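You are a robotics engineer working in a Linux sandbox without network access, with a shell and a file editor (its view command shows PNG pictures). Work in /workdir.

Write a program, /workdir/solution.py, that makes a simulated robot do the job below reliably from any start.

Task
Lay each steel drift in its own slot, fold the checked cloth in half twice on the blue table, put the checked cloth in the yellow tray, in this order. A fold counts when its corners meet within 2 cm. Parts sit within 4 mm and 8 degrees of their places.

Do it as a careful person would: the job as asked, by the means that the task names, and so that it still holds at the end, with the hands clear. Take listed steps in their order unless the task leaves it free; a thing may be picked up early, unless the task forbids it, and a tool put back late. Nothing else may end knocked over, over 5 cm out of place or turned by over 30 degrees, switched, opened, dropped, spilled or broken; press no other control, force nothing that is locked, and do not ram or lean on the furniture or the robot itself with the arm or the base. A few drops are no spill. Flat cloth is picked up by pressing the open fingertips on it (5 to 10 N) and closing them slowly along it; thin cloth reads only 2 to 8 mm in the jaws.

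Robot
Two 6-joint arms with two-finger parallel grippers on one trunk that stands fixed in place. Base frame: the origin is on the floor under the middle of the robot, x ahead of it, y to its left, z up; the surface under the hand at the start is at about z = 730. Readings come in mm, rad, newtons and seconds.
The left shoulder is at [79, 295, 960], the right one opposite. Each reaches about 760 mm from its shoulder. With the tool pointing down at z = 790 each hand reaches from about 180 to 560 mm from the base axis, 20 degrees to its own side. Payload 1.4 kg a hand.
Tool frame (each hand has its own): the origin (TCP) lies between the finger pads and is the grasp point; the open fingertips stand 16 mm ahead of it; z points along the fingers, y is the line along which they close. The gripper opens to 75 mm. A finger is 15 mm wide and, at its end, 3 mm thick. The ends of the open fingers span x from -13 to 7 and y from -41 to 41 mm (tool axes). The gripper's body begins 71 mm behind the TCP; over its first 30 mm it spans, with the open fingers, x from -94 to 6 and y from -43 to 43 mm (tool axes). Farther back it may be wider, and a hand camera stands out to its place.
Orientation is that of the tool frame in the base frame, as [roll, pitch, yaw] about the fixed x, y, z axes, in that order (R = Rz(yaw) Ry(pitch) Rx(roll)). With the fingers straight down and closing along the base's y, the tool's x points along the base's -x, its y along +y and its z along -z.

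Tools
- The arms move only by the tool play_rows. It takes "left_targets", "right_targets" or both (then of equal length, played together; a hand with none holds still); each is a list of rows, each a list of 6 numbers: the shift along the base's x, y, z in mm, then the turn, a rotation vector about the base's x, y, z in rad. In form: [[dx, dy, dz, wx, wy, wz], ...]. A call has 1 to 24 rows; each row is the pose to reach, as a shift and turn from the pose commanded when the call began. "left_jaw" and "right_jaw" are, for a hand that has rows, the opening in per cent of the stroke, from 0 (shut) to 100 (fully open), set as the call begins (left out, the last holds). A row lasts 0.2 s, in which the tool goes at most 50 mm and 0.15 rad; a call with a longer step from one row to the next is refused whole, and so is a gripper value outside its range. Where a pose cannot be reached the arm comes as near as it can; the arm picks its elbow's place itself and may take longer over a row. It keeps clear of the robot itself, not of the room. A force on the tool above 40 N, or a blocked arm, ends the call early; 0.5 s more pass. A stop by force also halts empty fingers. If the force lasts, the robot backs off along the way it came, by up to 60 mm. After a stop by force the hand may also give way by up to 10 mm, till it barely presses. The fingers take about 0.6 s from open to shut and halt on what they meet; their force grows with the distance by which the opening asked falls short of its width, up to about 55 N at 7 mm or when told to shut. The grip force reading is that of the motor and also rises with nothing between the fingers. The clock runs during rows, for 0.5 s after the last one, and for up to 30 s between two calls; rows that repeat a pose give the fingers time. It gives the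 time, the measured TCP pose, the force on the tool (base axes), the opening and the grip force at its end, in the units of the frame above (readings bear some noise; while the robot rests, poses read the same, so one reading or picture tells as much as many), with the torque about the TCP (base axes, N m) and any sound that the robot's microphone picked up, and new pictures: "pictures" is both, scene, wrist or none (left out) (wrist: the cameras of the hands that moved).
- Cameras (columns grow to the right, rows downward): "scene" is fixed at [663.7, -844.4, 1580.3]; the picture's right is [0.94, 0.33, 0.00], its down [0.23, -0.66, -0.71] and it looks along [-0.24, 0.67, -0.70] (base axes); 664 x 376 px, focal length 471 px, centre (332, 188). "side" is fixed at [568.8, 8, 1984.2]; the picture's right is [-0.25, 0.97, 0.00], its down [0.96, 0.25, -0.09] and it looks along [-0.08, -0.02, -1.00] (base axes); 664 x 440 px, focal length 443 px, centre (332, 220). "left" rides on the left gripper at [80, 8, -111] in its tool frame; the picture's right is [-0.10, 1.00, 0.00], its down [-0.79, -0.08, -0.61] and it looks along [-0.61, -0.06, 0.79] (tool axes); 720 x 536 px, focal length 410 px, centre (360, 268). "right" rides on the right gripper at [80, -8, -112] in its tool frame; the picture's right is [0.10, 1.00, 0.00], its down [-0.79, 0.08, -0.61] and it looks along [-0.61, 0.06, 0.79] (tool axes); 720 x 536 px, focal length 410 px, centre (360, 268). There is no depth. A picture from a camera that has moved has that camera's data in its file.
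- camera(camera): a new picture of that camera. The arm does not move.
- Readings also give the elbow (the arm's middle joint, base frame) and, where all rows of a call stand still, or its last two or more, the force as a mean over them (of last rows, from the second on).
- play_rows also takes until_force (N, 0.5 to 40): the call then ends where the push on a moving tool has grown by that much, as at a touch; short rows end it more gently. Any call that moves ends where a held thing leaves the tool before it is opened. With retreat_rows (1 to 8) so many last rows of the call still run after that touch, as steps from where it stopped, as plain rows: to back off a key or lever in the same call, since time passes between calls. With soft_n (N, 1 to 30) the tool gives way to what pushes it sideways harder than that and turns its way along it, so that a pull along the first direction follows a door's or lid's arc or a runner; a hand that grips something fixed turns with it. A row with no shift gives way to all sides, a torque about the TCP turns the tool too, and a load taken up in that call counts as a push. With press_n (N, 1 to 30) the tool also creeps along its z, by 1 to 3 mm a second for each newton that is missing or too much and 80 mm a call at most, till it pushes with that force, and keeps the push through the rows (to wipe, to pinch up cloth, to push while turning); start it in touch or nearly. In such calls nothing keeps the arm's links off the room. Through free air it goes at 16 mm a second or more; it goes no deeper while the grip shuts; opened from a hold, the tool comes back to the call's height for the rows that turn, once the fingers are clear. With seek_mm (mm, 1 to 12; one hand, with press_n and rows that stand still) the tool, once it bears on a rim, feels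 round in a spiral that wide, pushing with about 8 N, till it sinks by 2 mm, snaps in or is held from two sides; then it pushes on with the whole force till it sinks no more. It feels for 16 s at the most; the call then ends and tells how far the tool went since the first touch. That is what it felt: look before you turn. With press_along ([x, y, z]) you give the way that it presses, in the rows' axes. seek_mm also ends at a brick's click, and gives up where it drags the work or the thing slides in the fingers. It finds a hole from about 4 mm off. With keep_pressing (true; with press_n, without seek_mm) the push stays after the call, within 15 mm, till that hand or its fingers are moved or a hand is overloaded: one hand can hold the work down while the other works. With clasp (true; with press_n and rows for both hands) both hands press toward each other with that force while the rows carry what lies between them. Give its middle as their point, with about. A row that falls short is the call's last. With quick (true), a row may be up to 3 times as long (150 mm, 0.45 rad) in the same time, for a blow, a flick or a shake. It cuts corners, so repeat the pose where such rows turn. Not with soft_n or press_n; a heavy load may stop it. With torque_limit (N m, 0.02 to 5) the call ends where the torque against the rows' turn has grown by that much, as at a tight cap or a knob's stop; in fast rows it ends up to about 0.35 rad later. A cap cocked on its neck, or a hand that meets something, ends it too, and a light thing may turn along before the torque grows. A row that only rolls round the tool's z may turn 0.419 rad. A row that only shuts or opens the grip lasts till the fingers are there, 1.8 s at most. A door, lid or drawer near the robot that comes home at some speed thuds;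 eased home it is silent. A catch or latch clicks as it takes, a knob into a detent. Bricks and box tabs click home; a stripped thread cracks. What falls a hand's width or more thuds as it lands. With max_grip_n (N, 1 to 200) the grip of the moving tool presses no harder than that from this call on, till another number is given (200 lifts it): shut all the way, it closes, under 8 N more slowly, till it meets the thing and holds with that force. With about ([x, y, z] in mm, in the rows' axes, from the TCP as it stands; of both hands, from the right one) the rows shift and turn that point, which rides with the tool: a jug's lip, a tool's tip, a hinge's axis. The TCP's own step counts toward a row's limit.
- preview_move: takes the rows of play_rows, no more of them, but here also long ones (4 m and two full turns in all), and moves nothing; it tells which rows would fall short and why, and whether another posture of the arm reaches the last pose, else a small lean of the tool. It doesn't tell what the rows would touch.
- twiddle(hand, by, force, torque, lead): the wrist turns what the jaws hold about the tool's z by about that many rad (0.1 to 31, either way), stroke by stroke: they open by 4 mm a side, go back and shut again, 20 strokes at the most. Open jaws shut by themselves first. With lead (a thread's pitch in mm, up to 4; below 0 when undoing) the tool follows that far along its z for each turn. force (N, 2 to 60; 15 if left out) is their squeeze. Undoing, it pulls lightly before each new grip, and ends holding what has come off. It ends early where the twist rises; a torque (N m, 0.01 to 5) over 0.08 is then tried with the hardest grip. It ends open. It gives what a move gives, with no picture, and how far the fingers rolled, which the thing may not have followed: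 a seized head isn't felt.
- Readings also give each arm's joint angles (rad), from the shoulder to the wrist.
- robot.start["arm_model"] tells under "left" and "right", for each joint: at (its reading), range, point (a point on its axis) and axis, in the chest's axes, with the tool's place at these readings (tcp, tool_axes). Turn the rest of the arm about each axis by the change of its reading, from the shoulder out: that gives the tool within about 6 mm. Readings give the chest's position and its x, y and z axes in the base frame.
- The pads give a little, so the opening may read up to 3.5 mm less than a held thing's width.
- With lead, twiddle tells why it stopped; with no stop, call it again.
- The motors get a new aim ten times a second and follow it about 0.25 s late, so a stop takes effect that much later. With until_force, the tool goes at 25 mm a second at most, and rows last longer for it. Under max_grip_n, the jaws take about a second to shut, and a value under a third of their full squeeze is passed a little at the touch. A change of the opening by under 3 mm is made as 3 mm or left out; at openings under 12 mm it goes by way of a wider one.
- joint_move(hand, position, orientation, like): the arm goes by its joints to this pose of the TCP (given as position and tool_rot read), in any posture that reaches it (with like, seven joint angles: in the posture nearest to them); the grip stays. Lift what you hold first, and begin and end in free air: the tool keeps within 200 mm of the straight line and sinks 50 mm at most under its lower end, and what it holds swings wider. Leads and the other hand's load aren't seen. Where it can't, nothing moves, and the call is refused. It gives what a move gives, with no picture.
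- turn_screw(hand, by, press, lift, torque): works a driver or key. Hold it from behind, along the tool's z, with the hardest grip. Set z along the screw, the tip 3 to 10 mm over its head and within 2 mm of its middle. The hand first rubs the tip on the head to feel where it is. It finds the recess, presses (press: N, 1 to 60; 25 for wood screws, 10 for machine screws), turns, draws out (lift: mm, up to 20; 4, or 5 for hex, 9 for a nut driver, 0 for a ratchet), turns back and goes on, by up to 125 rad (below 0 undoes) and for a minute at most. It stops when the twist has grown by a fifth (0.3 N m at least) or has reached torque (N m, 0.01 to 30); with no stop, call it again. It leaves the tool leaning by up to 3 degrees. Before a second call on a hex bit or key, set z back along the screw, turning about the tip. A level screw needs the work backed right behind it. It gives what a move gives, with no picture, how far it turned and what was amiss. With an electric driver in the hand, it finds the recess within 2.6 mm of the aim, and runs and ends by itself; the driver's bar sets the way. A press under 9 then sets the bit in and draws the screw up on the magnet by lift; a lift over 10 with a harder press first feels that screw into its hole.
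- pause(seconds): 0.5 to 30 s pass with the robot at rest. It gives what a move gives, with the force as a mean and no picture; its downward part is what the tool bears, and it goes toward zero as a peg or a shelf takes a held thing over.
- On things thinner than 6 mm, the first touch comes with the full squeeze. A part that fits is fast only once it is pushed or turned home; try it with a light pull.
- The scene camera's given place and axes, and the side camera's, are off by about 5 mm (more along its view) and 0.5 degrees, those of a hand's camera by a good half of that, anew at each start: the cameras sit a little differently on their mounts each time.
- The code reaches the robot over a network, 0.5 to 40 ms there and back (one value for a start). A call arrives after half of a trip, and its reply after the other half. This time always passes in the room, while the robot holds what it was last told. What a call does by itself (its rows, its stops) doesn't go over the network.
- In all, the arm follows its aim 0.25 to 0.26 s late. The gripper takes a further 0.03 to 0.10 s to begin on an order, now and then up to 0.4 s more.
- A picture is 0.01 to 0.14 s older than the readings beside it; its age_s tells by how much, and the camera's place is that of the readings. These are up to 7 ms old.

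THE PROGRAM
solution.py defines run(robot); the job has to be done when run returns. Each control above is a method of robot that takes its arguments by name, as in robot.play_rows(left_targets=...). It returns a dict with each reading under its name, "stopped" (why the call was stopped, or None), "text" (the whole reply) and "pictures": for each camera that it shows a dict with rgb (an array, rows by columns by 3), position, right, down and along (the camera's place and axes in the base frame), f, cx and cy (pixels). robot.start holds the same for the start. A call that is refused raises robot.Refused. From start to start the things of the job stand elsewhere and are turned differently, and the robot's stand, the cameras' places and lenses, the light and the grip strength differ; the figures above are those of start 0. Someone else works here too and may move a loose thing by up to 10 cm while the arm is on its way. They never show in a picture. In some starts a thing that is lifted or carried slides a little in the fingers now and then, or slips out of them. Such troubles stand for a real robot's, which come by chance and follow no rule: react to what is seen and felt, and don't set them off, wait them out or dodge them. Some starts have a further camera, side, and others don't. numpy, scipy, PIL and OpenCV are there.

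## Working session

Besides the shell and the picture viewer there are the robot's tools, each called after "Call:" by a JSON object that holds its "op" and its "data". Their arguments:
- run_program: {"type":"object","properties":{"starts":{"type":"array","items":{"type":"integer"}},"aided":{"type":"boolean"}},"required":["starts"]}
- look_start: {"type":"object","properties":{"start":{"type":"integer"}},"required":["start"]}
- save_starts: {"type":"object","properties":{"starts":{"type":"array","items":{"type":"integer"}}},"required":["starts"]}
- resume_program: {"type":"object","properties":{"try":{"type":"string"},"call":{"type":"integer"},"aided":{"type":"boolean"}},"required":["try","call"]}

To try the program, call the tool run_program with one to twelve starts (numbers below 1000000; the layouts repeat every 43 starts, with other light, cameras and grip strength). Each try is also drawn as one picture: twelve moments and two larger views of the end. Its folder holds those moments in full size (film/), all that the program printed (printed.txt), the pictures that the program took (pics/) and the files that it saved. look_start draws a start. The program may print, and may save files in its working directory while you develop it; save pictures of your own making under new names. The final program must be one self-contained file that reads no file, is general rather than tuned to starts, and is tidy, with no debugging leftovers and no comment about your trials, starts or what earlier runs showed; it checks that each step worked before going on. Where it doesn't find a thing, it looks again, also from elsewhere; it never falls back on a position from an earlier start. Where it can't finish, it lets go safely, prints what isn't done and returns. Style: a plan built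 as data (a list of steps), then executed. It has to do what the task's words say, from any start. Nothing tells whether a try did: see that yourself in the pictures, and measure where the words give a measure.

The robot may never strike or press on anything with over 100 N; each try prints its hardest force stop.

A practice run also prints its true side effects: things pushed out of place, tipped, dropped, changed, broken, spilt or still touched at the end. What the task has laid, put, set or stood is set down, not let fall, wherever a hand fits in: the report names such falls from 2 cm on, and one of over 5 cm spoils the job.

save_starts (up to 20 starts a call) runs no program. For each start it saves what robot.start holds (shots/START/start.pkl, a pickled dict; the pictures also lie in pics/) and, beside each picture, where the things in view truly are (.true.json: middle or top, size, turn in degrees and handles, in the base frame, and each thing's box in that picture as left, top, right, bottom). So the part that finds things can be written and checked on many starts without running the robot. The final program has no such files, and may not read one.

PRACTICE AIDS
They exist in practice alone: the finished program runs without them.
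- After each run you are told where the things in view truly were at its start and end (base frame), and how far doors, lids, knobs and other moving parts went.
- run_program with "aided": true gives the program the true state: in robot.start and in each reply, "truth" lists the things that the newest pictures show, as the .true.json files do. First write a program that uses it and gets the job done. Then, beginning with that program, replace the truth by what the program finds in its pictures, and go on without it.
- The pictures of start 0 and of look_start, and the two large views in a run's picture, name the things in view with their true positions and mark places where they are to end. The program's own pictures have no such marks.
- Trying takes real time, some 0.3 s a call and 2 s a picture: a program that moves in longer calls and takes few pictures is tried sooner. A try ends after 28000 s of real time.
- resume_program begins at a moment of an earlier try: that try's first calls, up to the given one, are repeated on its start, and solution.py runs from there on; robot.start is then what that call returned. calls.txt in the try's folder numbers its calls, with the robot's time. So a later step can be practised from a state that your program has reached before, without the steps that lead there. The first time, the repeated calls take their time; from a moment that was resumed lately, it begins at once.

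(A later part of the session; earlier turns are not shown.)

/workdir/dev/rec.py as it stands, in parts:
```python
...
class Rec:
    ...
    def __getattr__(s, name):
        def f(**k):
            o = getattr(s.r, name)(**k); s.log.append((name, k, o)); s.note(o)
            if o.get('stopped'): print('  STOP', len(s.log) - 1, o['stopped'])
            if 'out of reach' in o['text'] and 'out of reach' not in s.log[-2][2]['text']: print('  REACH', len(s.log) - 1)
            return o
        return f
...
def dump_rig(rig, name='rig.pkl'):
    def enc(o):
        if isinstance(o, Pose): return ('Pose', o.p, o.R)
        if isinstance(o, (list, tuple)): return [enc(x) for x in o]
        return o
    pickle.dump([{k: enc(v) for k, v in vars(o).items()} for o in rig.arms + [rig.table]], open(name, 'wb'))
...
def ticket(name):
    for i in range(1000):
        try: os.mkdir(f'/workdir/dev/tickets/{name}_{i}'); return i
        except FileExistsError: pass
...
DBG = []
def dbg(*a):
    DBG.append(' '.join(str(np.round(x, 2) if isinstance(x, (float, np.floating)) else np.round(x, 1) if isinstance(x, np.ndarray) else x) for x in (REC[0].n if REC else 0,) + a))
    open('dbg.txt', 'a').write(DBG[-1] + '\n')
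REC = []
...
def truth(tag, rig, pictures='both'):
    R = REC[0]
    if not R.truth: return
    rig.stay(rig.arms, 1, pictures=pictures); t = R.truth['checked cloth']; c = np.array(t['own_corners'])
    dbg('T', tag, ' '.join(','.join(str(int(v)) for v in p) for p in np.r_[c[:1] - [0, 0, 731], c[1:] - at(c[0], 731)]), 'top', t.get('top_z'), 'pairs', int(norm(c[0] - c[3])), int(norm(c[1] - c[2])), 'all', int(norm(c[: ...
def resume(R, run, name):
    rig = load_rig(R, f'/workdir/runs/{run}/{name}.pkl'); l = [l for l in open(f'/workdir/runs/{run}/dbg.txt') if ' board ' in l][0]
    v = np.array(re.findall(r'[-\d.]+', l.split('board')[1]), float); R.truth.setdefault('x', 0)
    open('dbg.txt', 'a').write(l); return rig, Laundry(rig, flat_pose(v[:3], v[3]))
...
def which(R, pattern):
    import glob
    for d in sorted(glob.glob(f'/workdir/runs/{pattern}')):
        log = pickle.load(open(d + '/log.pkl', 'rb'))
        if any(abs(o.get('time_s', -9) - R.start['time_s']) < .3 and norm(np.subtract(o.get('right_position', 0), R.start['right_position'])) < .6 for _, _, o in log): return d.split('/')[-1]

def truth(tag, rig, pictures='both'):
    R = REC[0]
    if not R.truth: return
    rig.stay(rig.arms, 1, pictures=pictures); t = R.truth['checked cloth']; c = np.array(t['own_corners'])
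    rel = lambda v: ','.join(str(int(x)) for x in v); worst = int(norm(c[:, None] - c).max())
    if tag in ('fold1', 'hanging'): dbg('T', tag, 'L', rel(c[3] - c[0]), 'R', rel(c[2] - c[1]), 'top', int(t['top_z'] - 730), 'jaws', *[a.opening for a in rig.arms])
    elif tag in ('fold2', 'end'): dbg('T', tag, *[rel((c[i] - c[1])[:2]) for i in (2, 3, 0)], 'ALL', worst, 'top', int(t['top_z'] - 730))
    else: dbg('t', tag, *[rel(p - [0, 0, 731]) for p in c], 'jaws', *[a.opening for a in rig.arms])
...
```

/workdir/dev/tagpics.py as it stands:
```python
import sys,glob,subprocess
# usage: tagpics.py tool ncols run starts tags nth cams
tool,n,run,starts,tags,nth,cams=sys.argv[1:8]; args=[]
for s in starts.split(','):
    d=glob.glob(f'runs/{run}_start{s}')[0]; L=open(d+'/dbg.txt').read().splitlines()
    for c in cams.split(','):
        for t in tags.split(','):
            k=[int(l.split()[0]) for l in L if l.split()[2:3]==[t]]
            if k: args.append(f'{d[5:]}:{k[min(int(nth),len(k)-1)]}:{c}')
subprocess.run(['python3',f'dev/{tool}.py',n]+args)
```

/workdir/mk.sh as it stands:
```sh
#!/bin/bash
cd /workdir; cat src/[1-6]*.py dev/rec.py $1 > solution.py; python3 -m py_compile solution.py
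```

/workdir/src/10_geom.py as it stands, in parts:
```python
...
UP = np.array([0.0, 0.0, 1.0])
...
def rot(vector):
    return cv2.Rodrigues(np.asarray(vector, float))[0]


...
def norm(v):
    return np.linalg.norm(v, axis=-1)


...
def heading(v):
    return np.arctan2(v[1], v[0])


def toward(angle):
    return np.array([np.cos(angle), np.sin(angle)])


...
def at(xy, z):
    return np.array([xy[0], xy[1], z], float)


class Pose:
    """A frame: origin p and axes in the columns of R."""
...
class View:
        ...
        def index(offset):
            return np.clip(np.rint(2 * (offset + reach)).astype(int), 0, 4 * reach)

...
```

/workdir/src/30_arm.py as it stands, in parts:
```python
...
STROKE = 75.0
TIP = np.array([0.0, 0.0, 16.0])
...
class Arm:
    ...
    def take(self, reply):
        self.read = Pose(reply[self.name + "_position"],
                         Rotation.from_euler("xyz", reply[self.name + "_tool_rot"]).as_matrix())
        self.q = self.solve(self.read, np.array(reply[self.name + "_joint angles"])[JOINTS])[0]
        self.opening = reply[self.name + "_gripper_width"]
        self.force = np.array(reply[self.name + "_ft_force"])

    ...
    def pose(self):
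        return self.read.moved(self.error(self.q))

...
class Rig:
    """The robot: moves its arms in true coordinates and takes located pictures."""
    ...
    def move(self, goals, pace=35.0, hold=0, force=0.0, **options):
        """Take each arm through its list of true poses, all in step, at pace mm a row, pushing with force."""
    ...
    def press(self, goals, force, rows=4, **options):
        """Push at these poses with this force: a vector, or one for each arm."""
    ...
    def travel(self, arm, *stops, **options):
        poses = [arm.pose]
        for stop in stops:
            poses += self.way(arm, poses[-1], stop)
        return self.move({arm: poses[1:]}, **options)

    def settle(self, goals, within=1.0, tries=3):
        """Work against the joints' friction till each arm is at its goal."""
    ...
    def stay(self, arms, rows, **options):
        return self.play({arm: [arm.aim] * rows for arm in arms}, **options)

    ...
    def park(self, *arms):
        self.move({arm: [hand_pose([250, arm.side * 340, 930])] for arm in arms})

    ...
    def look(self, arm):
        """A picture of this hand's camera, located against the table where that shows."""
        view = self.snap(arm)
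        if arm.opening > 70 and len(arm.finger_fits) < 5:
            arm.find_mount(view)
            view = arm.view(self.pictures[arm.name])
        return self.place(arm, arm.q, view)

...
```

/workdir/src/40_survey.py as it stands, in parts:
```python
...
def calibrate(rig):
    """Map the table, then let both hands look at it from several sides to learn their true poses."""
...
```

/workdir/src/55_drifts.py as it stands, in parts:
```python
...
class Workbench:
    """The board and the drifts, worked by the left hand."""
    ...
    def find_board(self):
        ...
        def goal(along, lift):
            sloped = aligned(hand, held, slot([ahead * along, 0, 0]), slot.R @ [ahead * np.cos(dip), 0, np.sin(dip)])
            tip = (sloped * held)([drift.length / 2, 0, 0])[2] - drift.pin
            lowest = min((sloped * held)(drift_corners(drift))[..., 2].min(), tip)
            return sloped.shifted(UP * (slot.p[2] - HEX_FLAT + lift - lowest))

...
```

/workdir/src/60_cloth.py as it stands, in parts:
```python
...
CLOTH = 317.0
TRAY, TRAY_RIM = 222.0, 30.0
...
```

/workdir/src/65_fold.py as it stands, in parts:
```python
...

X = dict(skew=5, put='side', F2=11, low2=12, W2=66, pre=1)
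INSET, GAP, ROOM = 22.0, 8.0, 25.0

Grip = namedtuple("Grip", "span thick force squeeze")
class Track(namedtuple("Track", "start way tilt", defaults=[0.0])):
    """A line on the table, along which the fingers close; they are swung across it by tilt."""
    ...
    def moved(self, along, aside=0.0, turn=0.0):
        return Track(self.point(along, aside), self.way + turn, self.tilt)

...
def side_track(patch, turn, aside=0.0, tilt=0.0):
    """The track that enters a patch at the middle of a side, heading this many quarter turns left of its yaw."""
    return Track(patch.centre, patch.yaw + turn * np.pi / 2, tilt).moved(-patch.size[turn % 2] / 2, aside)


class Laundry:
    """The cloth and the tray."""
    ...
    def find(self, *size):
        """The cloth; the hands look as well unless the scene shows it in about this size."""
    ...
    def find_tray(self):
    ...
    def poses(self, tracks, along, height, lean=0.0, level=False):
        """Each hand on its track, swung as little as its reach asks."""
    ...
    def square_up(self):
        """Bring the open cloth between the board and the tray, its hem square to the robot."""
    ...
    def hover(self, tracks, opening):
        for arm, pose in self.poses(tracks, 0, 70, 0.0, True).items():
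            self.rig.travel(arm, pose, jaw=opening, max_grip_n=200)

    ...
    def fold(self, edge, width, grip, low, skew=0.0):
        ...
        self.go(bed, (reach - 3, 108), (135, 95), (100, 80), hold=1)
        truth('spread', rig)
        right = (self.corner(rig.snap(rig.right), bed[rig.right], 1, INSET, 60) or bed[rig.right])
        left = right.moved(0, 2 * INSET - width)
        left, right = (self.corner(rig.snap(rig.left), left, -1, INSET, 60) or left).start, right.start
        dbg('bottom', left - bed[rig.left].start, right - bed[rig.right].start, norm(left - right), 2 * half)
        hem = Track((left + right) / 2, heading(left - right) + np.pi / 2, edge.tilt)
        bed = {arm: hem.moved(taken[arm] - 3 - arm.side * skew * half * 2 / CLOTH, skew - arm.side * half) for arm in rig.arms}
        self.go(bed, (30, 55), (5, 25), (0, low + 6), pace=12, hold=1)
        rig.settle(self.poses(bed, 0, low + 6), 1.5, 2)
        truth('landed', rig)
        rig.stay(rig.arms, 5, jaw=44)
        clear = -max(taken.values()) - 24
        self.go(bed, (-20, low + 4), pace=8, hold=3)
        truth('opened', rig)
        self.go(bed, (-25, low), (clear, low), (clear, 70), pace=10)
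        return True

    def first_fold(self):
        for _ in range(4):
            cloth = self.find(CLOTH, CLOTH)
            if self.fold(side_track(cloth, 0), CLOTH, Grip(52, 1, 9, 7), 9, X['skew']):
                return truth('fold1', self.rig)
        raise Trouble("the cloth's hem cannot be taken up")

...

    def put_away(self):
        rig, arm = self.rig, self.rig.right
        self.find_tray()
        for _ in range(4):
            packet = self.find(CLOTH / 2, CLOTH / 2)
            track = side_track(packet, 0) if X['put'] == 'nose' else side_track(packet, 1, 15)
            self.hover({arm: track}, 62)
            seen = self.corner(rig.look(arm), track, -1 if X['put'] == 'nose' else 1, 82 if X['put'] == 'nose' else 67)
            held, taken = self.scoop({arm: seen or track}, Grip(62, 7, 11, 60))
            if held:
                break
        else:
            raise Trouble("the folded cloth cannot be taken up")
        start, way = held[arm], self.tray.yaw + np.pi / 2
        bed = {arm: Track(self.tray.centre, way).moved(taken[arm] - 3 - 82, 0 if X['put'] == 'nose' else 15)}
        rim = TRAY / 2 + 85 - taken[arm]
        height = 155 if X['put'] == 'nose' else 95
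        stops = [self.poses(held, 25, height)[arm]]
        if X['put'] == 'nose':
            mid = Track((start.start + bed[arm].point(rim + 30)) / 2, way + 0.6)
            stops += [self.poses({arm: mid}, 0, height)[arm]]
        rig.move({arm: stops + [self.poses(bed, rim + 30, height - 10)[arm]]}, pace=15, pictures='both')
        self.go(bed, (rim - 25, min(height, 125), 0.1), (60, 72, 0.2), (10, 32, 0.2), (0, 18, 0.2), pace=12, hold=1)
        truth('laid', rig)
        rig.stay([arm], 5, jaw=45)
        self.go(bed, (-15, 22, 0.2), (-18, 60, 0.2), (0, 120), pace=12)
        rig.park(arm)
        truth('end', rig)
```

```bash
cd /workdir && cat > dev/e39.py <<'EOF'
def cs(rig, pictures='scene'):
    rig.stay(rig.arms, 1, pictures=pictures); return np.array(REC[0].truth['checked cloth']['own_corners'])
def grab(C, tracks, grip, gap=8):
    rig, arms = C.rig, list(tracks)
    middle, height, lean = grip.span / 2 - gap, 1 + grip.thick / 2, grip.thick / grip.span
    goals, above = (C.poses(tracks, middle, height + rise, lean, True) for rise in (0, 12))
    C.go(tracks, (middle, height + 30, lean, True), (middle, height + 12, lean, True), pace=20, hold=1, jaw=grip.span, max_grip_n=200)
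    rig.settle(above, 1.5, 2)
    rig.press(goals, -grip.force * UP, rows=5)
    taken = [int((a.pose(TIP)[:2] - t.start) @ toward(t.way) + grip.span / 2) for a, t in tracks.items()]
    rig.stay(arms, 12 if grip.squeeze < 8 else 6, jaw=0, max_grip_n=grip.squeeze); j = [a.opening for a in arms]
    rig.press({arm: Pose(at(arm.pose.p, goal.p[2]), goal.R) for arm, goal in goals.items()}, -UP)
    rig.stay(arms, 3, jaw=0, max_grip_n=60)
    return {a: t._replace(start=a.pose(TIP)[:2]) for a, t in tracks.items()}, taken, j
TR = [(22, 52, 9, 7), (31, 52, 9, 7), (41, 52, 9, 7), (22, 59, 9, 7), (31, 59, 9, 7), (31, 46, 9, 7), (31, 52, 9, 60), (41, 59, 9, 7)]
def go(R):
    rig = Rig(R); calibrate(rig); B = Workbench(rig); B.find_board(); dbg('board', B.board.p, B.board.yaw); C = Laundry(rig, B.board)
    C.square_up(); rig.park(*rig.arms); k = ticket('z')
    for i in range(16):
        v = (k + i * 3) % len(TR); inset, span, F, sq = TR[v]
        c = cs(rig); top = R.truth['checked cloth']['top_z'] - 730; way = heading(c[0] - c[1]) - np.pi / 2
        if top > 8 or norm(c[0] - c[1]) < 308: dbg('B unflat', top, norm(c[0] - c[1]))
        tracks = {a: Track(c[n, :2], way).moved(0, -a.side * inset) for n, a in enumerate(rig.arms)}
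        if i == 0: C.hover(tracks, span); [rig.look(a) for a in rig.arms]
        held, taken, j = grab(C, tracks, Grip(span, 1, F, sq))
        C.go(held, (2, 25), (8, 50), pace=12, hold=1); c = cs(rig, 'wrist')
        rel = [((c[n] - a.pose(TIP)) @ rot(UP * way) * [1, a.side, 1]).round().astype(int).tolist() for n, a in enumerate(rig.arms)]
        dbg('B', v, 'top', int(top), 'taken', *taken, 'soft', *j, 'jaws', *[a.opening for a in rig.arms], 'L', *rel[0], 'R', *rel[1])
        pull = -12 if held[rig.left].start[0] > C.front + 30 else -4
        C.go(held, (pull, 30), (pull, 10), pace=12, hold=1); rig.stay(rig.arms, 4, jaw=60); C.go(held, (pull - 14, 14), (pull - 16, 70))
EOF
./mk.sh dev/e39.py
```

```text
(no output)
```

Call:
{"op": "run_program", "data": {"starts": [33,20,3,37,16,12], "aided": true}}

```text
start 33: the program ran to its end; ended at 544 s after 452 calls; force stops 1, the hardest at 40 N; side effects: wiper on the floor; picture: runs/096_start33/film.png
truly, at the start (base frame, mm): long drift middle [395.0, 266.0, 738.0], turned -91.0 degrees; medium drift middle [386.0, 436.0, 738.0], turned 67.0 degrees; short drift middle [496.0, 245.0, 738.0], turned -88.0 degrees; stubby drift middle [335.0, 284.0, 738.0], turned 84.0 degrees; tiny drift middle [487.0, 463.0, 738.0], turned -118.0 degrees; checked cloth middle [586.0, 34.0, 731.0], its own corners [[435.0, 196.0, 731.0], [427.0, -120.0, 731.0], [740.0, -128.0, 731.0], [750.0, 187.0, 731.0]], 100% lying open; blue table top [595.0, 85.0, 730.0], turned -90.0 degrees; yellow tray top [474.0, -305.0, 734.0], turned -86.0 degrees; yellow tray middle [474.0, -305.0, 745.0], turned -86.0 degrees
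truly, at the end (base frame, mm): long drift middle [395.0, 266.0, 738.0], turned -91.0 degrees; medium drift middle [386.0, 436.0, 738.0], turned 67.0 degrees; short drift middle [496.0, 245.0, 738.0], turned -88.0 degrees; stubby drift middle [335.0, 284.0, 738.0], turned 84.0 degrees; tiny drift middle [487.0, 463.0, 738.0], turned -118.0 degrees; checked cloth middle [293.0, -77.0, 13.0], its own corners [[336.0, 133.0, 13.0], [335.0, -128.0, 1.0], [355.0, -279.0, 1.0], [151.0, -58.0, 47.0]], 49% lying open; blue table top [595.0, 85.0, 730.0], turned -90.0 degrees; yellow tray top [474.0, -305.0, 734.0], turned -86.0 degrees; yellow tray middle [474.0, -305.0, 745.0], turned -86.0 degrees
manded pose is now the measured one
  STOP 269 stopped in row 4 (left hand): the held thing left the tool; the commanded pose is now the measured one
  REACH 271
  REACH 277
  STOP 280 stopped in row 2 (left hand): the arm was blocked (arm near the other arm); the commanded pose is now the measured one
  REACH 282
  STOP 283 stopped in row 1 (left hand): the arm was blocked (arm near the other arm); the commanded pose is now the measured one
  STOP 297 stopped in row 1 (right hand): the force on the tool passed its limit at 40 N (the readings are from after the stop); the commanded pose is now the measured one
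  REACH 300
  REACH 307
  REACH 314
  STOP 317 stopped in row 2 (left hand): the arm was blocked (arm near the other arm); the commanded pose is now the measured one
  REACH 319
  STOP 331 stopped in row 1 (left hand): the arm was blocked (arm near the other arm); the commanded pose is now the measured one
  REACH 341
  STOP 345 stopped in row 1 (left hand): the arm was blocked (arm near the other arm); the commanded pose is now the measured one
  STOP 354 stopped in row 1 (left hand): the arm was blocked (arm near the other arm); the commanded pose is now the measured one
  REACH 356
  REACH 365
  STOP 367 stopped in row 1 (left hand): the arm was blocked (arm near the other arm); the commanded pose is now the measured one
  REACH 369
  STOP 372 stopped in row 1 (left hand): the arm was blocked (arm near the other arm); the commanded pose is now the measured one
  STOP 382 stopped in row 1 (left hand): the arm was blocked (arm near the other arm); the commanded pose is now the measured one
  REACH 386
  STOP 391 stopped in row 3 (left hand): the arm was blocked (arm near the other arm); the commanded pose is now the measured one
  REACH 393
  STOP 394 stopped in row 1 (left hand): the arm was blocked (arm near the other arm); the commanded pose is now the measured one
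  STOP 404 stopped in row 1 (left hand): the arm was blocked (arm near the other arm); the commanded pose is now the measured one
  REACH 408
  REACH 416
  REACH 422
  STOP 424 stopped in row 1 (left hand): the arm was blocked (arm near the other arm); the commanded pose is now the measured one
  REACH 426
  STOP 440 stopped in row 1 (left hand): the arm was blocked (arm near the other arm); the commanded pose is now the measured one
  REACH 442
  REACH 448
  STOP 452 stopped in row 3 (left hand): the arm was blocked (arm near the other arm); the commanded pose is now the measured one

start 20: the program crashed; ended at 211 s after 124 calls; force stops 0; side effects: none; picture: runs/096_start20/film.png
truly, at the start (base frame, mm): long drift middle [435.0, 348.0, 738.0], turned -90.0 degrees; medium drift middle [336.0, 382.0, 738.0], turned -89.0 degrees; short drift middle [396.0, 190.0, 738.0], turned 171.0 degrees; stubby drift middle [479.0, 509.0, 738.0], turned 40.0 degrees; tiny drift middle [482.0, 251.0, 738.0], turned 84.0 degrees; checked cloth middle [485.0, 15.0, 731.0], its own corners [[312.0, 153.0, 731.0], [350.0, -160.0, 731.0], [662.0, -123.0, 731.0], [625.0, 191.0, 731.0]], 100% lying open; blue table top [545.0, 85.0, 730.0], turned -90.0 degrees; yellow tray top [602.0, -293.0, 734.0], turned -91.0 degrees
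truly, at the end (base frame, mm): long drift middle [435.0, 348.0, 738.0], turned -90.0 degrees; medium drift middle [336.0, 382.0, 738.0], turned -89.0 degrees; short drift middle [396.0, 190.0, 738.0], turned 171.0 degrees; stubby drift middle [479.0, 509.0, 738.0], turned 40.0 degrees; tiny drift middle [482.0, 251.0, 738.0], turned 84.0 degrees; checked cloth middle [382.0, 10.0, 730.0], its own corners [[229.0, 151.0, 717.0], [234.0, -150.0, 722.0], [548.0, -143.0, 731.0], [532.0, 176.0, 731.0]], 98% lying open; blue table top [545.0, 85.0, 730.0], turned -90.0 degrees; yellow tray top [602.0, -293.0, 734.0], turned -91.0 degrees; yellow tray middle [602.0, -293.0, 745.0], turned -91.0 degrees
  STOP 80 stopped in row 2 (left hand): the arm was blocked (forearm on the other arm); the commanded pose is now the measured one
  REACH 81
  STOP 82 stopped in row 1 (left hand): the arm was blocked (arm near the other arm); the commanded pose is now the measured one
  REACH 93
  STOP 98 stopped in row 1 (left hand): the arm was blocked (forearm on the other arm); the commanded pose is now the measured one
  STOP 100 stopped in row 1 (left hand): the arm was blocked (forearm on the other arm); the commanded pose is now the measured one
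  STOP 111 stopped in row 2 (left hand): the arm was blocked (arm near the other arm); the commanded pose is now the measured one
  REACH 112
  STOP 113 stopped in row 1 (left hand): the arm was blocked (forearm on the other arm); the commanded pose is now the measured one
  STOP 115 stopped in row 1 (left hand): the arm was blocked (forearm on the other arm); the commanded pose is now the measured one
  STOP 117 stopped in row 1 (left hand): the arm was blocked (forearm on the other arm); the commanded pose is now the measured one
Traceback (most recent call last):
  File "solution.py", line 1677, in run
    try: go(R)
         ~~^^^
  File "solution.py", line 1768, in go
    C.go(held, (pull, 30), (pull, 10), pace=12, hold=1); rig.stay(rig.arms, 4, jaw=60); C.go(held, (pull - 14, 14), (pull - 16, 70))
                                                                                        ~~~~^^^^^^^^^^^^^^^^^^^^^^^^^^^^^^^^^^^^^^^^
  File "solution.py", line 1435, in go
    stops = [self.poses(tracks, *row) for row in rows]
             ~~~~~~~~~~^^^^^^^^^^^^^^
  File "solution.py", line 1431, in poses
    raise Trouble(f"the cloth is out of the {arm.name} arm's reach")
<run_path>.Trouble: the cloth is out of the left arm's reach

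start 3: the program crashed; ended at 205 s after 127 calls; force stops 0; side effects: wiper is still touched; picture: runs/096_start3/film.png
truly, at the start (base frame, mm): long drift middle [367.0, 248.0, 738.0], turned 93.0 degrees; medium drift middle [320.0, 302.0, 738.0], turned -84.0 degrees; short drift middle [415.0, 275.0, 738.0], turned -85.0 degrees; stubby drift middle [533.0, 467.0, 738.0], turned -60.0 degrees; tiny drift middle [438.0, 168.0, 738.0], turned -88.0 degrees; checked cloth middle [435.0, -31.0, 731.0], its own corners [[257.0, 101.0, 731.0], [307.0, -211.0, 731.0], [617.0, -162.0, 731.0], [568.0, 150.0, 731.0]], 100% lying open; blue table top [545.0, 35.0, 730.0], turned -90.0 degrees; yellow tray top [479.0, -329.0, 734.0], turned -90.0 degrees; yellow tray middle [479.0, -329.0, 745.0], turned -90.0 degrees
truly, at the end (base frame, mm): long drift middle [367.0, 248.0, 738.0], turned 93.0 degrees; medium drift middle [320.0, 302.0, 738.0], turned -84.0 degrees; short drift middle [415.0, 275.0, 738.0], turned -85.0 degrees; stubby drift middle [533.0, 467.0, 738.0], turned -60.0 degrees; tiny drift middle [438.0, 168.0, 738.0], turned -88.0 degrees; checked cloth middle [395.0, -17.0, 731.0], its own corners [[237.0, 141.0, 732.0], [235.0, -170.0, 732.0], [553.0, -178.0, 731.0], [554.0, 141.0, 731.0]], 100% lying open; blue table top [545.0, 35.0, 730.0], turned -90.0 degrees; yellow tray top [479.0, -329.0, 734.0], turned -90.0 degrees; yellow tray middle [479.0, -329.0, 745.0], turned -90.0 degrees
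  STOP 74 stopped in row 3 (left hand): the arm was blocked (forearm on the other arm); the commanded pose is now the measured one
  STOP 75 stopped in row 2 (left hand): the arm was blocked (arm near the other arm); the commanded pose is now the measured one
  REACH 76
  STOP 77 stopped in row 2 (right hand): the arm was blocked; the commanded pose is now the measured one
  REACH 87
  STOP 89 stopped in row 1 (left hand): the arm was blocked (forearm on the other arm); the commanded pose is now the measured one
  REACH 93
  REACH 119
  STOP 120 stopped in row 1 (left hand): the arm was blocked (forearm on the other arm); the commanded pose is now the measured one
  STOP 122 stopped in row 1 (left hand): the arm was blocked (forearm on the other arm); the commanded pose is now the measured one
  STOP 124 stopped in row 1 (left hand): the arm was blocked (forearm on the other arm); the commanded pose is now the measured one
  STOP 126 stopped in row 1 (left hand): the arm was blocked (forearm on the other arm); the commanded pose is now the measured one
Traceback (most recent call last):
  File "solution.py", line 1677, in run
    try: go(R)
         ~~^^^
  File "solution.py", line 1763, in go
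    held, taken, j = grab(C, tracks, Grip(span, 1, F, sq))
                     ~~~~^^^^^^^^^^^^^^^^^^^^^^^^^^^^^^^^^
  File "solution.py", line 1750, in grab
    rig.press({arm: Pose(at(arm.pose.p, goal.p[2]), goal.R) for arm, goal in goals.items()}, -UP)
    ~~~~~~~~~^^^^^^^^^^^^^^^^^^^^^^^^^^^^^^^^^^^^^^^^^^^^^^^^^^^^^^^^^^^^^^^^^^^^^^^^^^^^^^^^^^^^
  File "solution.py", line 603, in press
    raise Trouble(f"a pose is out of the {arm.name} arm's reach")
<run_path>.Trouble: a pose is out of the left arm's reach

start 37: the program crashed; ended at 215 s after 157 calls; force stops 0; side effects: wiper is still touched; picture: runs/096_start37/film.png
truly, at the start (base frame, mm): long drift middle [307.0, 204.0, 738.0], turned -99.0 degrees; medium drift middle [254.0, 330.0, 738.0], turned -92.0 degrees; short drift middle [357.0, 181.0, 738.0], turned -93.0 degrees; stubby drift middle [358.0, 428.0, 738.0], turned 146.0 degrees; tiny drift middle [397.0, 316.0, 738.0], turned -91.0 degrees; checked cloth middle [402.0, -37.0, 731.0], its own corners [[225.0, 96.0, 731.0], [272.0, -216.0, 731.0], [583.0, -170.0, 731.0], [536.0, 142.0, 731.0]], 100% lying open; blue table top [495.0, 35.0, 730.0], turned -90.0 degrees; yellow tray top [476.0, -342.0, 734.0], turned -84.0 degrees
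truly, at the end (base frame, mm): long drift middle [307.0, 204.0, 738.0], turned -99.0 degrees; medium drift middle [254.0, 330.0, 738.0], turned -92.0 degrees; short drift middle [357.0, 181.0, 738.0], turned -93.0 degrees; stubby drift middle [358.0, 428.0, 738.0], turned 146.0 degrees; tiny drift middle [397.0, 316.0, 738.0], turned -91.0 degrees; checked cloth middle [365.0, -72.0, 732.0], its own corners [[199.0, 72.0, 731.0], [215.0, -206.0, 731.0], [526.0, -223.0, 731.0], [516.0, 92.0, 731.0]], 97% lying open; blue table top [495.0, 35.0, 730.0], turned -90.0 degrees; yellow tray top [476.0, -342.0, 734.0], turned -84.0 degrees; yellow tray middle [476.0, -342.0, 745.0], turned -84.0 degrees
  STOP 64 stopped in row 2 (left hand): the arm was blocked (arm near the other arm); the commanded pose is now the measured one
  STOP 65 stopped in row 2 (left hand): the arm was blocked (arm near the other arm); the commanded pose is now the measured one
  REACH 65
  STOP 66 stopped in row 2 (left hand): the arm was blocked (arm near the other arm); the commanded pose is now the measured one
  REACH 74
  REACH 78
  REACH 86
  REACH 93
  STOP 97 stopped in row 1 (left hand): the arm was blocked (arm near the other arm); the commanded pose is now the measured one
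  REACH 99
  STOP 100 stopped in row 1 (left hand): the arm was blocked (arm near the other arm); the commanded pose is now the measured one
  REACH 114
  REACH 121
  REACH 128
  STOP 131 stopped in row 1 (left hand): the arm was blocked (arm near the other arm); the commanded pose is now the measured one
  REACH 133
  STOP 136 stopped in row 1 (left hand): the arm was blocked (arm near the other arm); the commanded pose is now the measured one
  REACH 148
  REACH 155
  STOP 156 stopped in row 2 (left hand): the arm was blocked (arm near the other arm); the commanded pose is now the measured one
Traceback (most recent call last):
  File "solution.py", line 1677, in run
    try: go(R)
         ~~^^^
  File "solution.py", line 1763, in go
    held, taken, j = grab(C, tracks, Grip(span, 1, F, sq))
                     ~~~~^^^^^^^^^^^^^^^^^^^^^^^^^^^^^^^^^
  File "solution.py", line 1744, in grab
    goals, above = (C.poses(tracks, middle, height + rise, lean, True) for rise in (0, 12))
    ^^^^^^^^^^^^
  File "solution.py", line 1744, in <genexpr>
    goals, above = (C.poses(tracks, middle, height + rise, lean, True) for rise in (0, 12))
                    ~~~~~~~^^^^^^^^^^^^^^^^^^^^^^^^^^^^^^^^^^^^^^^^^^^
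  File "solution.py", line 1431, in poses
    raise Trouble(f"the cloth is out of the {arm.name} arm's reach")
<run_path>.Trouble: the cloth is out of the left arm's reach

start 16: the program ran to its end; ended at 574 s after 455 calls; force stops 0; side effects: wiper on the floor; picture: runs/096_start16/film.png
truly, at the start (base frame, mm): long drift middle [410.0, 280.0, 738.0], turned -90.0 degrees; medium drift middle [342.0, 244.0, 738.0], turned 125.0 degrees; short drift middle [388.0, 392.0, 738.0], turned -170.0 degrees; stubby drift middle [509.0, 379.0, 738.0], turned -103.0 degrees; tiny drift middle [445.0, 149.0, 738.0], turned -92.0 degrees; checked cloth middle [505.0, -25.0, 731.0], its own corners [[325.0, 105.0, 731.0], [378.0, -207.0, 731.0], [688.0, -155.0, 731.0], [636.0, 157.0, 731.0]], 100% lying open; blue table top [595.0, 35.0, 730.0], turned -90.0 degrees; yellow tray top [613.0, -318.0, 734.0], turned -90.0 degrees
truly, at the end (base frame, mm): long drift middle [410.0, 280.0, 738.0], turned -90.0 degrees; medium drift middle [342.0, 244.0, 738.0], turned 125.0 degrees; short drift middle [388.0, 392.0, 738.0], turned -170.0 degrees; stubby drift middle [509.0, 379.0, 738.0], turned -103.0 degrees; tiny drift middle [445.0, 149.0, 738.0], turned -92.0 degrees; checked cloth middle [274.0, -52.0, 16.0], its own corners [[282.0, 143.0, 1.0], [322.0, -126.0, 3.0], [297.0, -230.0, 1.0], [224.0, -15.0, 47.0]], 32% lying open; blue table top [595.0, 35.0, 730.0], turned -90.0 degrees; yellow tray top [613.0, -318.0, 734.0], turned -90.0 degrees; yellow tray middle [613.0, -318.0, 745.0], turned -90.0 degrees
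truly, parts that move: door turns from 0 (shut) to 100 (open) degrees: 0 at the start, 0 to 0 on the way, 0 at the end
STOP 167 stopped in row 1 (left hand): the arm was blocked (arm near the other arm); the commanded pose is now the measured one
  STOP 169 stopped in row 1 (left hand): the arm was blocked (arm near the other arm); the commanded pose is now the measured one
  STOP 171 stopped in row 1 (left hand): the arm was blocked (arm near the other arm); the commanded pose is now the measured one
  REACH 178
  REACH 187
  STOP 188 stopped in row 1 (left hand): the arm was blocked (arm near the other arm); the commanded pose is now the measured one
  REACH 209
  REACH 215
  REACH 221
  REACH 249
  REACH 255
  REACH 277
  REACH 285
  STOP 289 stopped in row 1 (left hand): the arm was blocked (arm near the other arm); the commanded pose is now the measured one
  REACH 291
  STOP 304 stopped in row 1 (left hand): the arm was blocked (arm near the other arm); the commanded pose is now the measured one
  REACH 312
  STOP 314 stopped in row 1 (left hand): the arm was blocked (arm near the other arm); the commanded pose is now the measured one
  REACH 316
  STOP 329 stopped in row 2 (left hand): the arm was blocked (arm near the other arm); the commanded pose is now the measured one
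  REACH 337
  STOP 339 stopped in row 2 (left hand): the arm was blocked (arm near the other arm); the commanded pose is now the measured one
  REACH 341
  STOP 342 stopped in row 1 (left hand): the arm was blocked (arm near the other arm); the commanded pose is now the measured one
  STOP 349 stopped in row 2 (left hand): the arm was blocked (arm near the other arm); the commanded pose is now the measured one
  REACH 351
  REACH 359
  STOP 362 stopped in row 1 (left hand): the arm was blocked (arm near the other arm); the commanded pose is now the measured one
  REACH 364
  REACH 387
  REACH 393
  STOP 395 stopped in row 2 (left hand): the arm was blocked (arm near the other arm); the commanded pose is now the measured one
  REACH 397
  STOP 399 stopped in row 2 (left hand): the arm was blocked (arm near the other arm); the commanded pose is now the measured one
  REACH 401
  STOP 415 stopped in row 1 (left hand): the arm was blocked (arm near the other arm); the commanded pose is now the measured one
  REACH 423
  REACH 428
  STOP 445 stopped in row 1 (left hand): the arm was blocked (arm near the other arm); the commanded pose is now the measured one
  REACH 447
  STOP 455 stopped in row 2 (right hand): the arm was blocked (arm near the robot's body); the commanded pose is now the measured one

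start 12: the program ran to its end; ended at 478 s after 322 calls; force stops 1, the hardest at 40 N; side effects: wiper on the floor; picture: runs/096_start12/film.png
truly, at the start (base frame, mm): long drift middle [437.0, 168.0, 738.0], turned -92.0 degrees; medium drift middle [354.0, 342.0, 738.0], turned -85.0 degrees; short drift middle [444.0, 367.0, 738.0], turned -108.0 degrees; stubby drift middle [500.0, 348.0, 738.0], turned 96.0 degrees; tiny drift middle [512.0, 120.0, 738.0], turned -132.0 degrees; checked cloth middle [602.0, -88.0, 731.0], its own corners [[433.0, 55.0, 731.0], [459.0, -252.0, 731.0], [774.0, -231.0, 731.0], [747.0, 83.0, 731.0]], 100% lying open; blue table top [595.0, -15.0, 730.0], turned -90.0 degrees; yellow tray top [562.0, -370.0, 734.0], turned -92.0 degrees; yellow tray middle [562.0, -370.0, 745.0], turned -92.0 degrees
truly, at the end (base frame, mm): long drift middle [437.0, 168.0, 738.0], turned -92.0 degrees; medium drift middle [354.0, 342.0, 738.0], turned -85.0 degrees; short drift middle [444.0, 367.0, 738.0], turned -108.0 degrees; stubby drift middle [500.0, 348.0, 738.0], turned 96.0 degrees; tiny drift middle [512.0, 120.0, 738.0], turned -132.0 degrees; checked cloth middle [279.0, -94.0, 17.0], its own corners [[326.0, 103.0, 12.0], [338.0, -155.0, 17.0], [301.0, -286.0, 25.0], [165.0, -53.0, 47.0]], 34% lying open; blue table top [595.0, -15.0, 730.0], turned -90.0 degrees; yellow tray top [562.0, -370.0, 734.0], turned -92.0 degrees; yellow tray middle [562.0, -370.0, 745.0], turned -92.0 degrees
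truly, parts that move: door turns from 0 (shut) to 100 (open) degrees: 0 at the start, 0 to 0 on the way, 0 at the end
: the force on the tool passed its limit at 40 N (the readings are from after the stop); the commanded pose is now the measured one
  STOP 228 stopped in row 3 (left hand): the arm was blocked (forearm on the other arm); the commanded pose is now the measured one
  STOP 233 stopped in row 6 (left hand): the arm was blocked (arm near the other arm); the commanded pose is now the measured one
  REACH 237
  STOP 238 stopped in row 1 (left hand): the arm was blocked (arm near the other arm); the commanded pose is now the measured one
  STOP 240 stopped in row 1 (left hand): the arm was blocked (arm near the other arm); the commanded pose is now the measured one
  REACH 240
  STOP 241 stopped in row 1 (left hand): the arm was blocked (arm near the other arm); the commanded pose is now the measured one
  STOP 242 stopped in row 1 (left hand): the arm was blocked (arm near the other arm); the commanded pose is now the measured one
  STOP 243 stopped in row 1 (left hand): the arm was blocked (arm near the other arm); the commanded pose is now the measured one
  REACH 247
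  REACH 251
  REACH 254
  STOP 256 stopped in row 1 (left hand): the arm was blocked (arm near the other arm); the commanded pose is now the measured one
  STOP 258 stopped in row 1 (left hand): the arm was blocked (arm near the other arm); the commanded pose is now the measured one
  REACH 258
  STOP 259 stopped in row 1 (left hand): the arm was blocked (arm near the other arm); the commanded pose is now the measured one
  STOP 260 stopped in row 1 (left hand): the arm was blocked (arm near the other arm); the commanded pose is now the measured one
  STOP 261 stopped in row 1 (left hand): the arm was blocked (arm near the other arm); the commanded pose is now the measured one
  REACH 267
  REACH 271
  REACH 276
  STOP 292 stopped in row 1 (left hand): the arm was blocked (arm near the other arm); the commanded pose is now the measured one
  REACH 300
  REACH 304
  STOP 306 stopped in row 1 (left hand): the arm was blocked (arm near the other arm); the commanded pose is now the measured one
  STOP 307 stopped in row 1 (left hand): the arm was blocked (arm near the other arm); the commanded pose is now the measured one
  STOP 308 stopped in row 1 (left hand): the arm was blocked (arm near the other arm); the commanded pose is now the measured one
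  STOP 309 stopped in row 1 (left hand): the arm was blocked (arm near the other arm); the commanded pose is now the measured one
  REACH 311
  REACH 320
```

```bash
cd /workdir; grep -h " B [0-9]" runs/096_start*/dbg.txt | cut -d' ' -f3- | sort -s -k1,1 | sed 's/taken //; s/soft //; s/jaws //; s/top //' | awk '{k=$1; $1=""; a[k]=a[k] " |" $2 " t" $3 "," $4 " s" $5 "," $6 " L" $10 "," $11 "," $12 " R" $14 "," $15 "," $16} END{for(k=0;k<8;k++) print k, a[k]}'; grep -c unflat runs/096_start*/dbg.txt
```

```text
0  |11 t39,37 s9.9,2.7 L13,18,-3 R3,4,-21 |8 t39,36 s2.7,7.8 L-4,26,-115 R-38,25,-76 |19 t39,39 s7.9,2.9 L-2,16,15 R-17,16,-3 |-659 t42,-1 s0.0,0.0 L-25,18,-779 R20,17,-776 |10 t36,39 s2.1,12.2 L-4,13,12 R-4,6,0 |7 t37,39 s2.9,2.9 L-18,21,-52 R-29,29,-66
1  |20 t41,35 s12.3,2.4 L24,22,-23 R18,20,-48 |-673 t27,29 s0.0,0.0 L-12,6,-772 R-12,6,-765 |8 t41,37 s15.4,2.4 L-24,29,-91 R-14,30,-60 |-659 t39,-20 s0.0,0.0 L-22,28,-783 R33,29,-782 |13 t38,40 s13.0,2.9 L-5,24,17 R-4,18,7 |7 t38,39 s17.7,20.5 L-8,16,3 R-16,24,5 |17 t36,37 s11.4,4.7 L-8,28,12 R-3,23,1 |-677 t7,44 s0.0,0.0 L12,7,-767 R-26,29,-778
2  |21 t15,41 s0.9,2.7 L2,-7,-123 R-15,34,-49 |-673 t-31,18 s0.6,0.0 L55,-2,-763 R2,30,-757 |7 t32,35 s21.8,28.6 L-12,23,-13 R-10,24,-6 |-659 t37,-3 s27.6,0.0 L-20,29,-756 R21,0,-776 |11 t37,61 s16.4,0.0 L-4,24,1 R-56,3,-45 |9 t30,58 s3.1,0.0 L-8,23,19 R-41,29,-99 |-677 t-27,18 s0.0,0.0 L43,20,-769 R-3,36,-786 |20 t48,35 s0.0,30.0 L-48,25,-54 R-17,27,0
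3  |13 t44,47 s3.0,3.0 L10,15,-22 R1,16,17 |-673 t43,34 s0.0,0.0 L-22,19,-764 R-11,-5,-765 |33 t43,43 s15.0,12.4 L-4,15,0 R-8,36,29 |-659 t49,4 s0.2,0.0 L-30,21,-779 R19,20,-777 |7 t46,47 s3.2,2.9 L-3,15,2 R-3,15,2 |17 t45,46 s22.4,14.6 L-3,19,15 R-3,8,12 |6 t38,44 s16.4,51.0 L-4,-13,-140 R-13,34,-89
4  |18 t20,49 s0.0,0.0 L-4,28,-111 R-40,30,-54 |-673 t10,18 s0.0,0.0 L12,3,-768 R3,4,-762 |7 t45,39 s35.2,5.0 L-15,32,-97 R-3,18,-117 |-659 t51,-13 s0.0,0.0 L-32,30,-778 R37,26,-777 |14 t42,49 s6.5,9.4 L-5,26,1 R-15,21,5 |8 t46,45 s2.5,2.8 L-17,17,16 R-14,20,13 |20 t41,48 s11.2,10.1 L-4,17,10 R-14,11,-38 |-677 t3,44 s0.0,0.0 L22,13,-763 R-19,30,-774 |7 t45,43 s2.8,3.4 L-1,23,0 R-16,17,0
5  |5 t32,31 s0.3,3.3 L-20,18,-19 R-1,9,-17 |11 t-2,33 s0.0,12.6 L18,-35,-141 R-20,2,-78 |10 t35,30 s2.2,20.2 L-2,25,14 R-18,15,1 |-659 t31,-7 s20.3,0.0 L-2,17,-763 R23,12,-774 |15 t30,40 s16.4,0.0 L-7,10,-16 R-5,1,-104 |-677 t-15,33 s0.3,0.3 L37,16,-763 R-17,27,-775 |20 t40,28 s0.0,11.8 L-59,-28,-42 R-8,25,-2
6  |21 t39,35 s2.4,5.7 L9,28,-22 R12,15,-6 |-673 t35,31 s0.0,0.0 L-25,16,-753 R-28,17,-749 |9 t39,35 s0.0,1.7 L-16,27,-128 R-12,24,-106 |-659 t36,-12 s0.0,0.0 L-16,15,-777 R33,20,-773 |5 t38,41 s1.4,2.5 L-4,24,1 R-13,22,2 |14 t36,39 s2.3,2.3 L-7,26,16 R-3,20,15 |-677 t17,36 s0.0,36.9 L0,3,-768 R-16,26,-783
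7  |21 t19,50 s0.6,0.0 L9,28,-57 R-16,27,-4 |-673 t-10,39 s0.0,0.0 L33,3,-768 R-17,32,-762 |-650 t44,12 s32.4,0.0 L-22,26,-758 R4,-3,-776 |-659 t45,-31 s0.0,0.0 L-21,36,-776 R58,25,-774 |21 t43,47 s0.0,0.0 L-27,19,-64 R-43,33,-59 |10 t44,51 s52.1,0.0 L-7,24,21 R-38,32,-41 |19 t50,64 s0.0,0.0 L-30,25,-38 R-54,12,-47 |-677 t-17,26 s0.0,0.3 L35,17,-771 R-9,35,-783 |4 t51,40 s0.3,2.8 L-48,26,-55 R-15,26,-1
runs/096_start12/dbg.txt:15
runs/096_start16/dbg.txt:15
runs/096_start20/dbg.txt:3
runs/096_start3/dbg.txt:3
runs/096_start33/dbg.txt:16
runs/096_start37/dbg.txt:3
```

```bash
cd /workdir && cp src/65_fold.py dev/old_fold_v6.py && python3 - <<'EOF'
s=open('dev/rec.py').read()
s=s.replace("""            if o.get('stopped'): print('  STOP', len(s.log) - 1, o['stopped'])
            if 'out of reach' in o['text'] and 'out of reach' not in s.log[-2][2]['text']: print('  REACH', len(s.log) - 1)
""","""            odd = o.get('stopped') or ('REACH' if 'out of reach' in o['text'] and 'out of reach' not in s.log[-2][2]['text'] else None)
            if odd:
                dbg('odd', odd[:110]); s.odd = vars(s).get('odd', 0) + 1
                if s.odd < 4: print(' ', len(s.log) - 1, odd.replace('stopped in row', '')[:62])
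""")
open('dev/rec.py','w').write(s)
s=open('src/65_fold.py').read()
s=s.replace("""        self.go(bed, (30, 55), (5, 25), (0, low + 6), pace=12, hold=1)
        rig.settle(self.poses(bed, 0, low + 6), 1.5, 2)
        truth('landed', rig)
        rig.stay(rig.arms, 5, jaw=44)
        clear = -max(taken.values()) - 24
        self.go(bed, (-20, low + 4), pace=8, hold=3)
        truth('opened', rig)
        self.go(bed, (-25, low), (clear, low), (clear, 70), pace=10)
        return True
""","""        self.go(bed, (30, 55), (8, 27), (2, low + 9, -0.1), pace=12, hold=1)
        rig.settle(self.poses(bed, 2, low + 9, -0.1), 1.5, 2)
        truth('landed', rig)
        self.go(bed, (0, low, -0.1))
        rig.press(self.poses(bed, -2, low, -0.1), -X['pin'] * UP, rows=2)
        truth('pinned', rig)
        rig.press(self.poses(bed, -2 - grip.span / 2, low + 3, -0.1), -X['pin'] * UP, rows=2, jaw=grip.span)
        rig.stay(rig.arms, 3)
        truth('opened', rig)
        here = {arm: track._replace(start=arm.pose(TIP)[:2]) for arm, track in bed.items()}
        rig.press(self.poses(here, 0, low, -0.1), -UP, rows=2)
        self.go(here, (0, low + 12, -0.1), (-20, low + 25), (-20, 80), pace=12)
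        return True
""")
s=s.replace("Grip(52, 1, 9, 7), 9, X['skew']","Grip(X['W1'], 1, 9, 7), 3, X['skew']")
s=s.replace("X = dict(skew=5, put='side', F2=11, low2=12, W2=66, pre=1)","X = dict(skew=5, F2=11, low2=7, W2=66, W1=60, pin=4, nose=0.96, push=8)")
s=s.replace("INSET, GAP, ROOM = 22.0, 8.0, 25.0","INSET, GAP, ROOM = 22.0, 9.0, 25.0")
s=s[:s.index("    def put_away(self):")]+'''    def turn_packet(self):
        """Slide the folded cloth round under one hand's open fingers, till its last fold faces the tray."""
        rig, arm = self.rig, self.rig.right
        self.find_tray()
        packet = self.find(CLOTH / 2, CLOTH / 2)
        x = np.clip(self.tray.centre[0], self.front + 90, 440)
        goal = np.array([x, self.tray.centre[1] + TRAY / 2 + 135 + CLOTH / 4])
        turn = np.pi / 2 - packet.yaw
        steps = [{arm: Track(packet.centre + (goal - packet.centre) * t, np.pi / 2 + 0.45 + turn * (t - 0.5))}
                 for t in np.linspace(0, 1, 7)]
        rig.travel(arm, self.poses(steps[0], 0, 70, 0, True)[arm], jaw=STROKE)
        self.go(steps[0], (0, 30, 0, True), (0, 10, 0, True), hold=1)
        rig.press(self.poses(steps[0], 0, 5, 0, True), -4 * UP)
        rig.move({arm: [self.poses(step, 0, 5, 0, True)[arm] for step in steps[1:]]}, pace=10, hold=2, force=-4 * UP)
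        here = {arm: steps[-1][arm]._replace(start=arm.pose(TIP)[:2])}
        rig.press(self.poses(here, 0, 5, 0, True), -4 * UP)
        self.go(here, (0, 25, 0, True), (0, 90, 0, True))
        truth('fold2', rig)

    def put_away(self):
        rig, arm = self.rig, self.rig.right
        packet = self.find(CLOTH / 2, CLOTH / 2)
        track, lean, span = side_track(packet, 1), X['nose'], 50
        ahead, rise = span / 2 * np.cos(lean), (span / 2 + 3) * np.sin(lean)
        way = {arm: track}
        rig.travel(arm, self.poses(way, -25, 90, 0.3, True)[arm], jaw=span, max_grip_n=200)
        self.go(way, (ahead - 25, rise + 35, lean, True), (ahead - 22, rise + 8, lean, True), hold=1)
        rig.settle(self.poses(way, ahead - 22, rise + 8, lean, True), 1.5, 2)
        rig.press(self.poses(way, ahead - 20, rise, lean, True), -2 * UP)
        truth('before', rig)
        self.go(way, (ahead + 10 + X['push'], rise, lean, True), pace=6, hold=2, force=-2 * UP)
        truth('under', rig)
        way = {arm: track._replace(start=arm.pose(TIP)[:2]).moved(-ahead)}
        rig.press(self.poses(way, 4, 6, lean, True), -2 * UP, jaw=0, max_grip_n=60)
        rig.stay([arm], 3)
        truth('shut', rig)
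        held = {arm: track._replace(start=arm.pose(TIP)[:2])}
        self.go(held, (0, 25, lean, True), (-5, 65, 0.8, True), pace=12, hold=1)
        truth('lifted', rig)
        bed = {arm: Track(self.tray.centre, self.tray.yaw + np.pi / 2).moved(-70)}
        rim = TRAY / 2 + 70
        self.go(bed, (rim + 50, 75, 0.7), (rim - 25, 80, 0.7), pace=15)
        truth('rim', rig)
        self.go(bed, (60, 62, 0.6), (10, 35, 0.45), (0, 22, 0.35), pace=12, hold=1)
        truth('laid', rig)
        rig.stay([arm], 5, jaw=28)
        self.go(bed, (-10, 42, 0.3), (-15, 70, 0.2), (0, 120), pace=12)
        rig.park(arm)
        truth('end', rig)
'''
open('src/65_fold.py','w').write(s)
EOF
cat > dev/e40.py <<'EOF'
def go(R):
    run = which(R, '09[05]_start*'); rig, C = resume(R, run, 'step4')
    for a in rig.arms: a.take(R.start); a.aim = a.read
    truth('fold2', rig); C.turn_packet(); rig.park(*rig.arms); dump_rig(rig, 'step5.pkl'); dbg('step', 5, 'tray', *C.tray); C.put_away()
    print(*[l for l in DBG if ' T ' in l or ' t ' in l], sep='\n')
EOF
./mk.sh dev/e40.py; grep " step 4" runs/095_start12/dbg.txt runs/090_start37/dbg.txt runs/095_start23/dbg.txt
```

```text
runs/095_start12/dbg.txt:260 step 4 tray [ 553.2 -374.4] -0.04 [222. 222.] 1.24
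runs/090_start37/dbg.txt:267 step 4 tray [ 474. -345.] 0.1 [222. 222.] 1.09
runs/095_start23/dbg.txt:226 step 4 tray [ 382.3 -454.7] -0.02 [222. 222.] 1.13
```

Call:
{"op": "resume_program", "data": {"try": "095_start12", "call": 260, "aided": true}}

```text
start 12: the program ran to its end; ended at 571 s after 41 calls; force stops 1, the hardest at 40 N; side effects: none; picture: runs/097_start12/film.png
truly, at the start (base frame, mm): long drift middle [437.0, 168.0, 738.0], turned -92.0 degrees; medium drift middle [354.0, 342.0, 738.0], turned -85.0 degrees; short drift middle [444.0, 367.0, 738.0], turned -108.0 degrees; stubby drift middle [500.0, 348.0, 738.0], turned 96.0 degrees; tiny drift middle [512.0, 120.0, 738.0], turned -132.0 degrees; checked cloth middle [602.0, -88.0, 731.0], its own corners [[433.0, 55.0, 731.0], [459.0, -252.0, 731.0], [774.0, -231.0, 731.0], [747.0, 83.0, 731.0]], 100% lying open; blue table top [595.0, -15.0, 730.0], turned -90.0 degrees; yellow tray top [562.0, -370.0, 734.0], turned -92.0 degrees; yellow tray middle [562.0, -370.0, 745.0], turned -92.0 degrees
truly, at the end (base frame, mm): long drift middle [629.0, 336.0, 754.0], turned 0.0 degrees; medium drift middle [629.0, 287.0, 754.0], turned -180.0 degrees; short drift middle [629.0, 241.0, 754.0], turned 180.0 degrees; stubby drift middle [629.0, 192.0, 754.0], turned 0.0 degrees; tiny drift middle [629.0, 144.0, 754.0], turned 0.0 degrees; checked cloth middle [553.0, -383.0, 738.0], its own corners [[487.0, -302.0, 737.0], [492.0, -303.0, 736.0], [487.0, -307.0, 735.0], [485.0, -304.0, 750.0]], 27% lying open; blue table top [595.0, -15.0, 730.0], turned -90.0 degrees; yellow tray top [562.0, -370.0, 734.0], turned -92.0 degrees; yellow tray middle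 [562.0, -370.0, 745.0], turned -92.0 degrees
truly, parts that move: door turns from 0 (shut) to 100 (open) degrees: 0 at the start, 0 to 0 on the way, 0 at the end
  27  9 (right hand): the force on the tool passed its limit at 40 
1 T fold2 2,-1,-12 -4,-9,-13 -1,-2,-15 ALL 16 top 22
17 T fold2 2,4,-13 11,1,-14 4,1,-15 ALL 17 top 20
26 t before 383,56,2 392,53,1 385,53,0 381,52,15 jaws 44.1 49.5
28 t under 383,56,2 392,53,1 385,53,0 381,52,15 jaws 44.1 49.5
31 t shut 384,60,3 392,57,1 386,57,0 381,56,16 jaws 44.1 3.6
33 t lifted 372,28,2 380,26,1 373,25,0 370,24,15 jaws 44.1 3.3
35 t rim 499,-161,2 507,-163,1 500,-164,0 497,-164,14 jaws 44.1 3.0
37 t laid 487,-302,6 492,-304,5 487,-308,4 485,-302,17 jaws 44.1 3.0
41 T end 2,2,-13 7,1,-14 2,-3,-15 ALL 15 top 24
```

```bash
cd /workdir; python3 dev/tagpics.py mm 4 097 12 before,under,shut,lifted,rim,laid 0 right,scene
```

```text
(no output)
```

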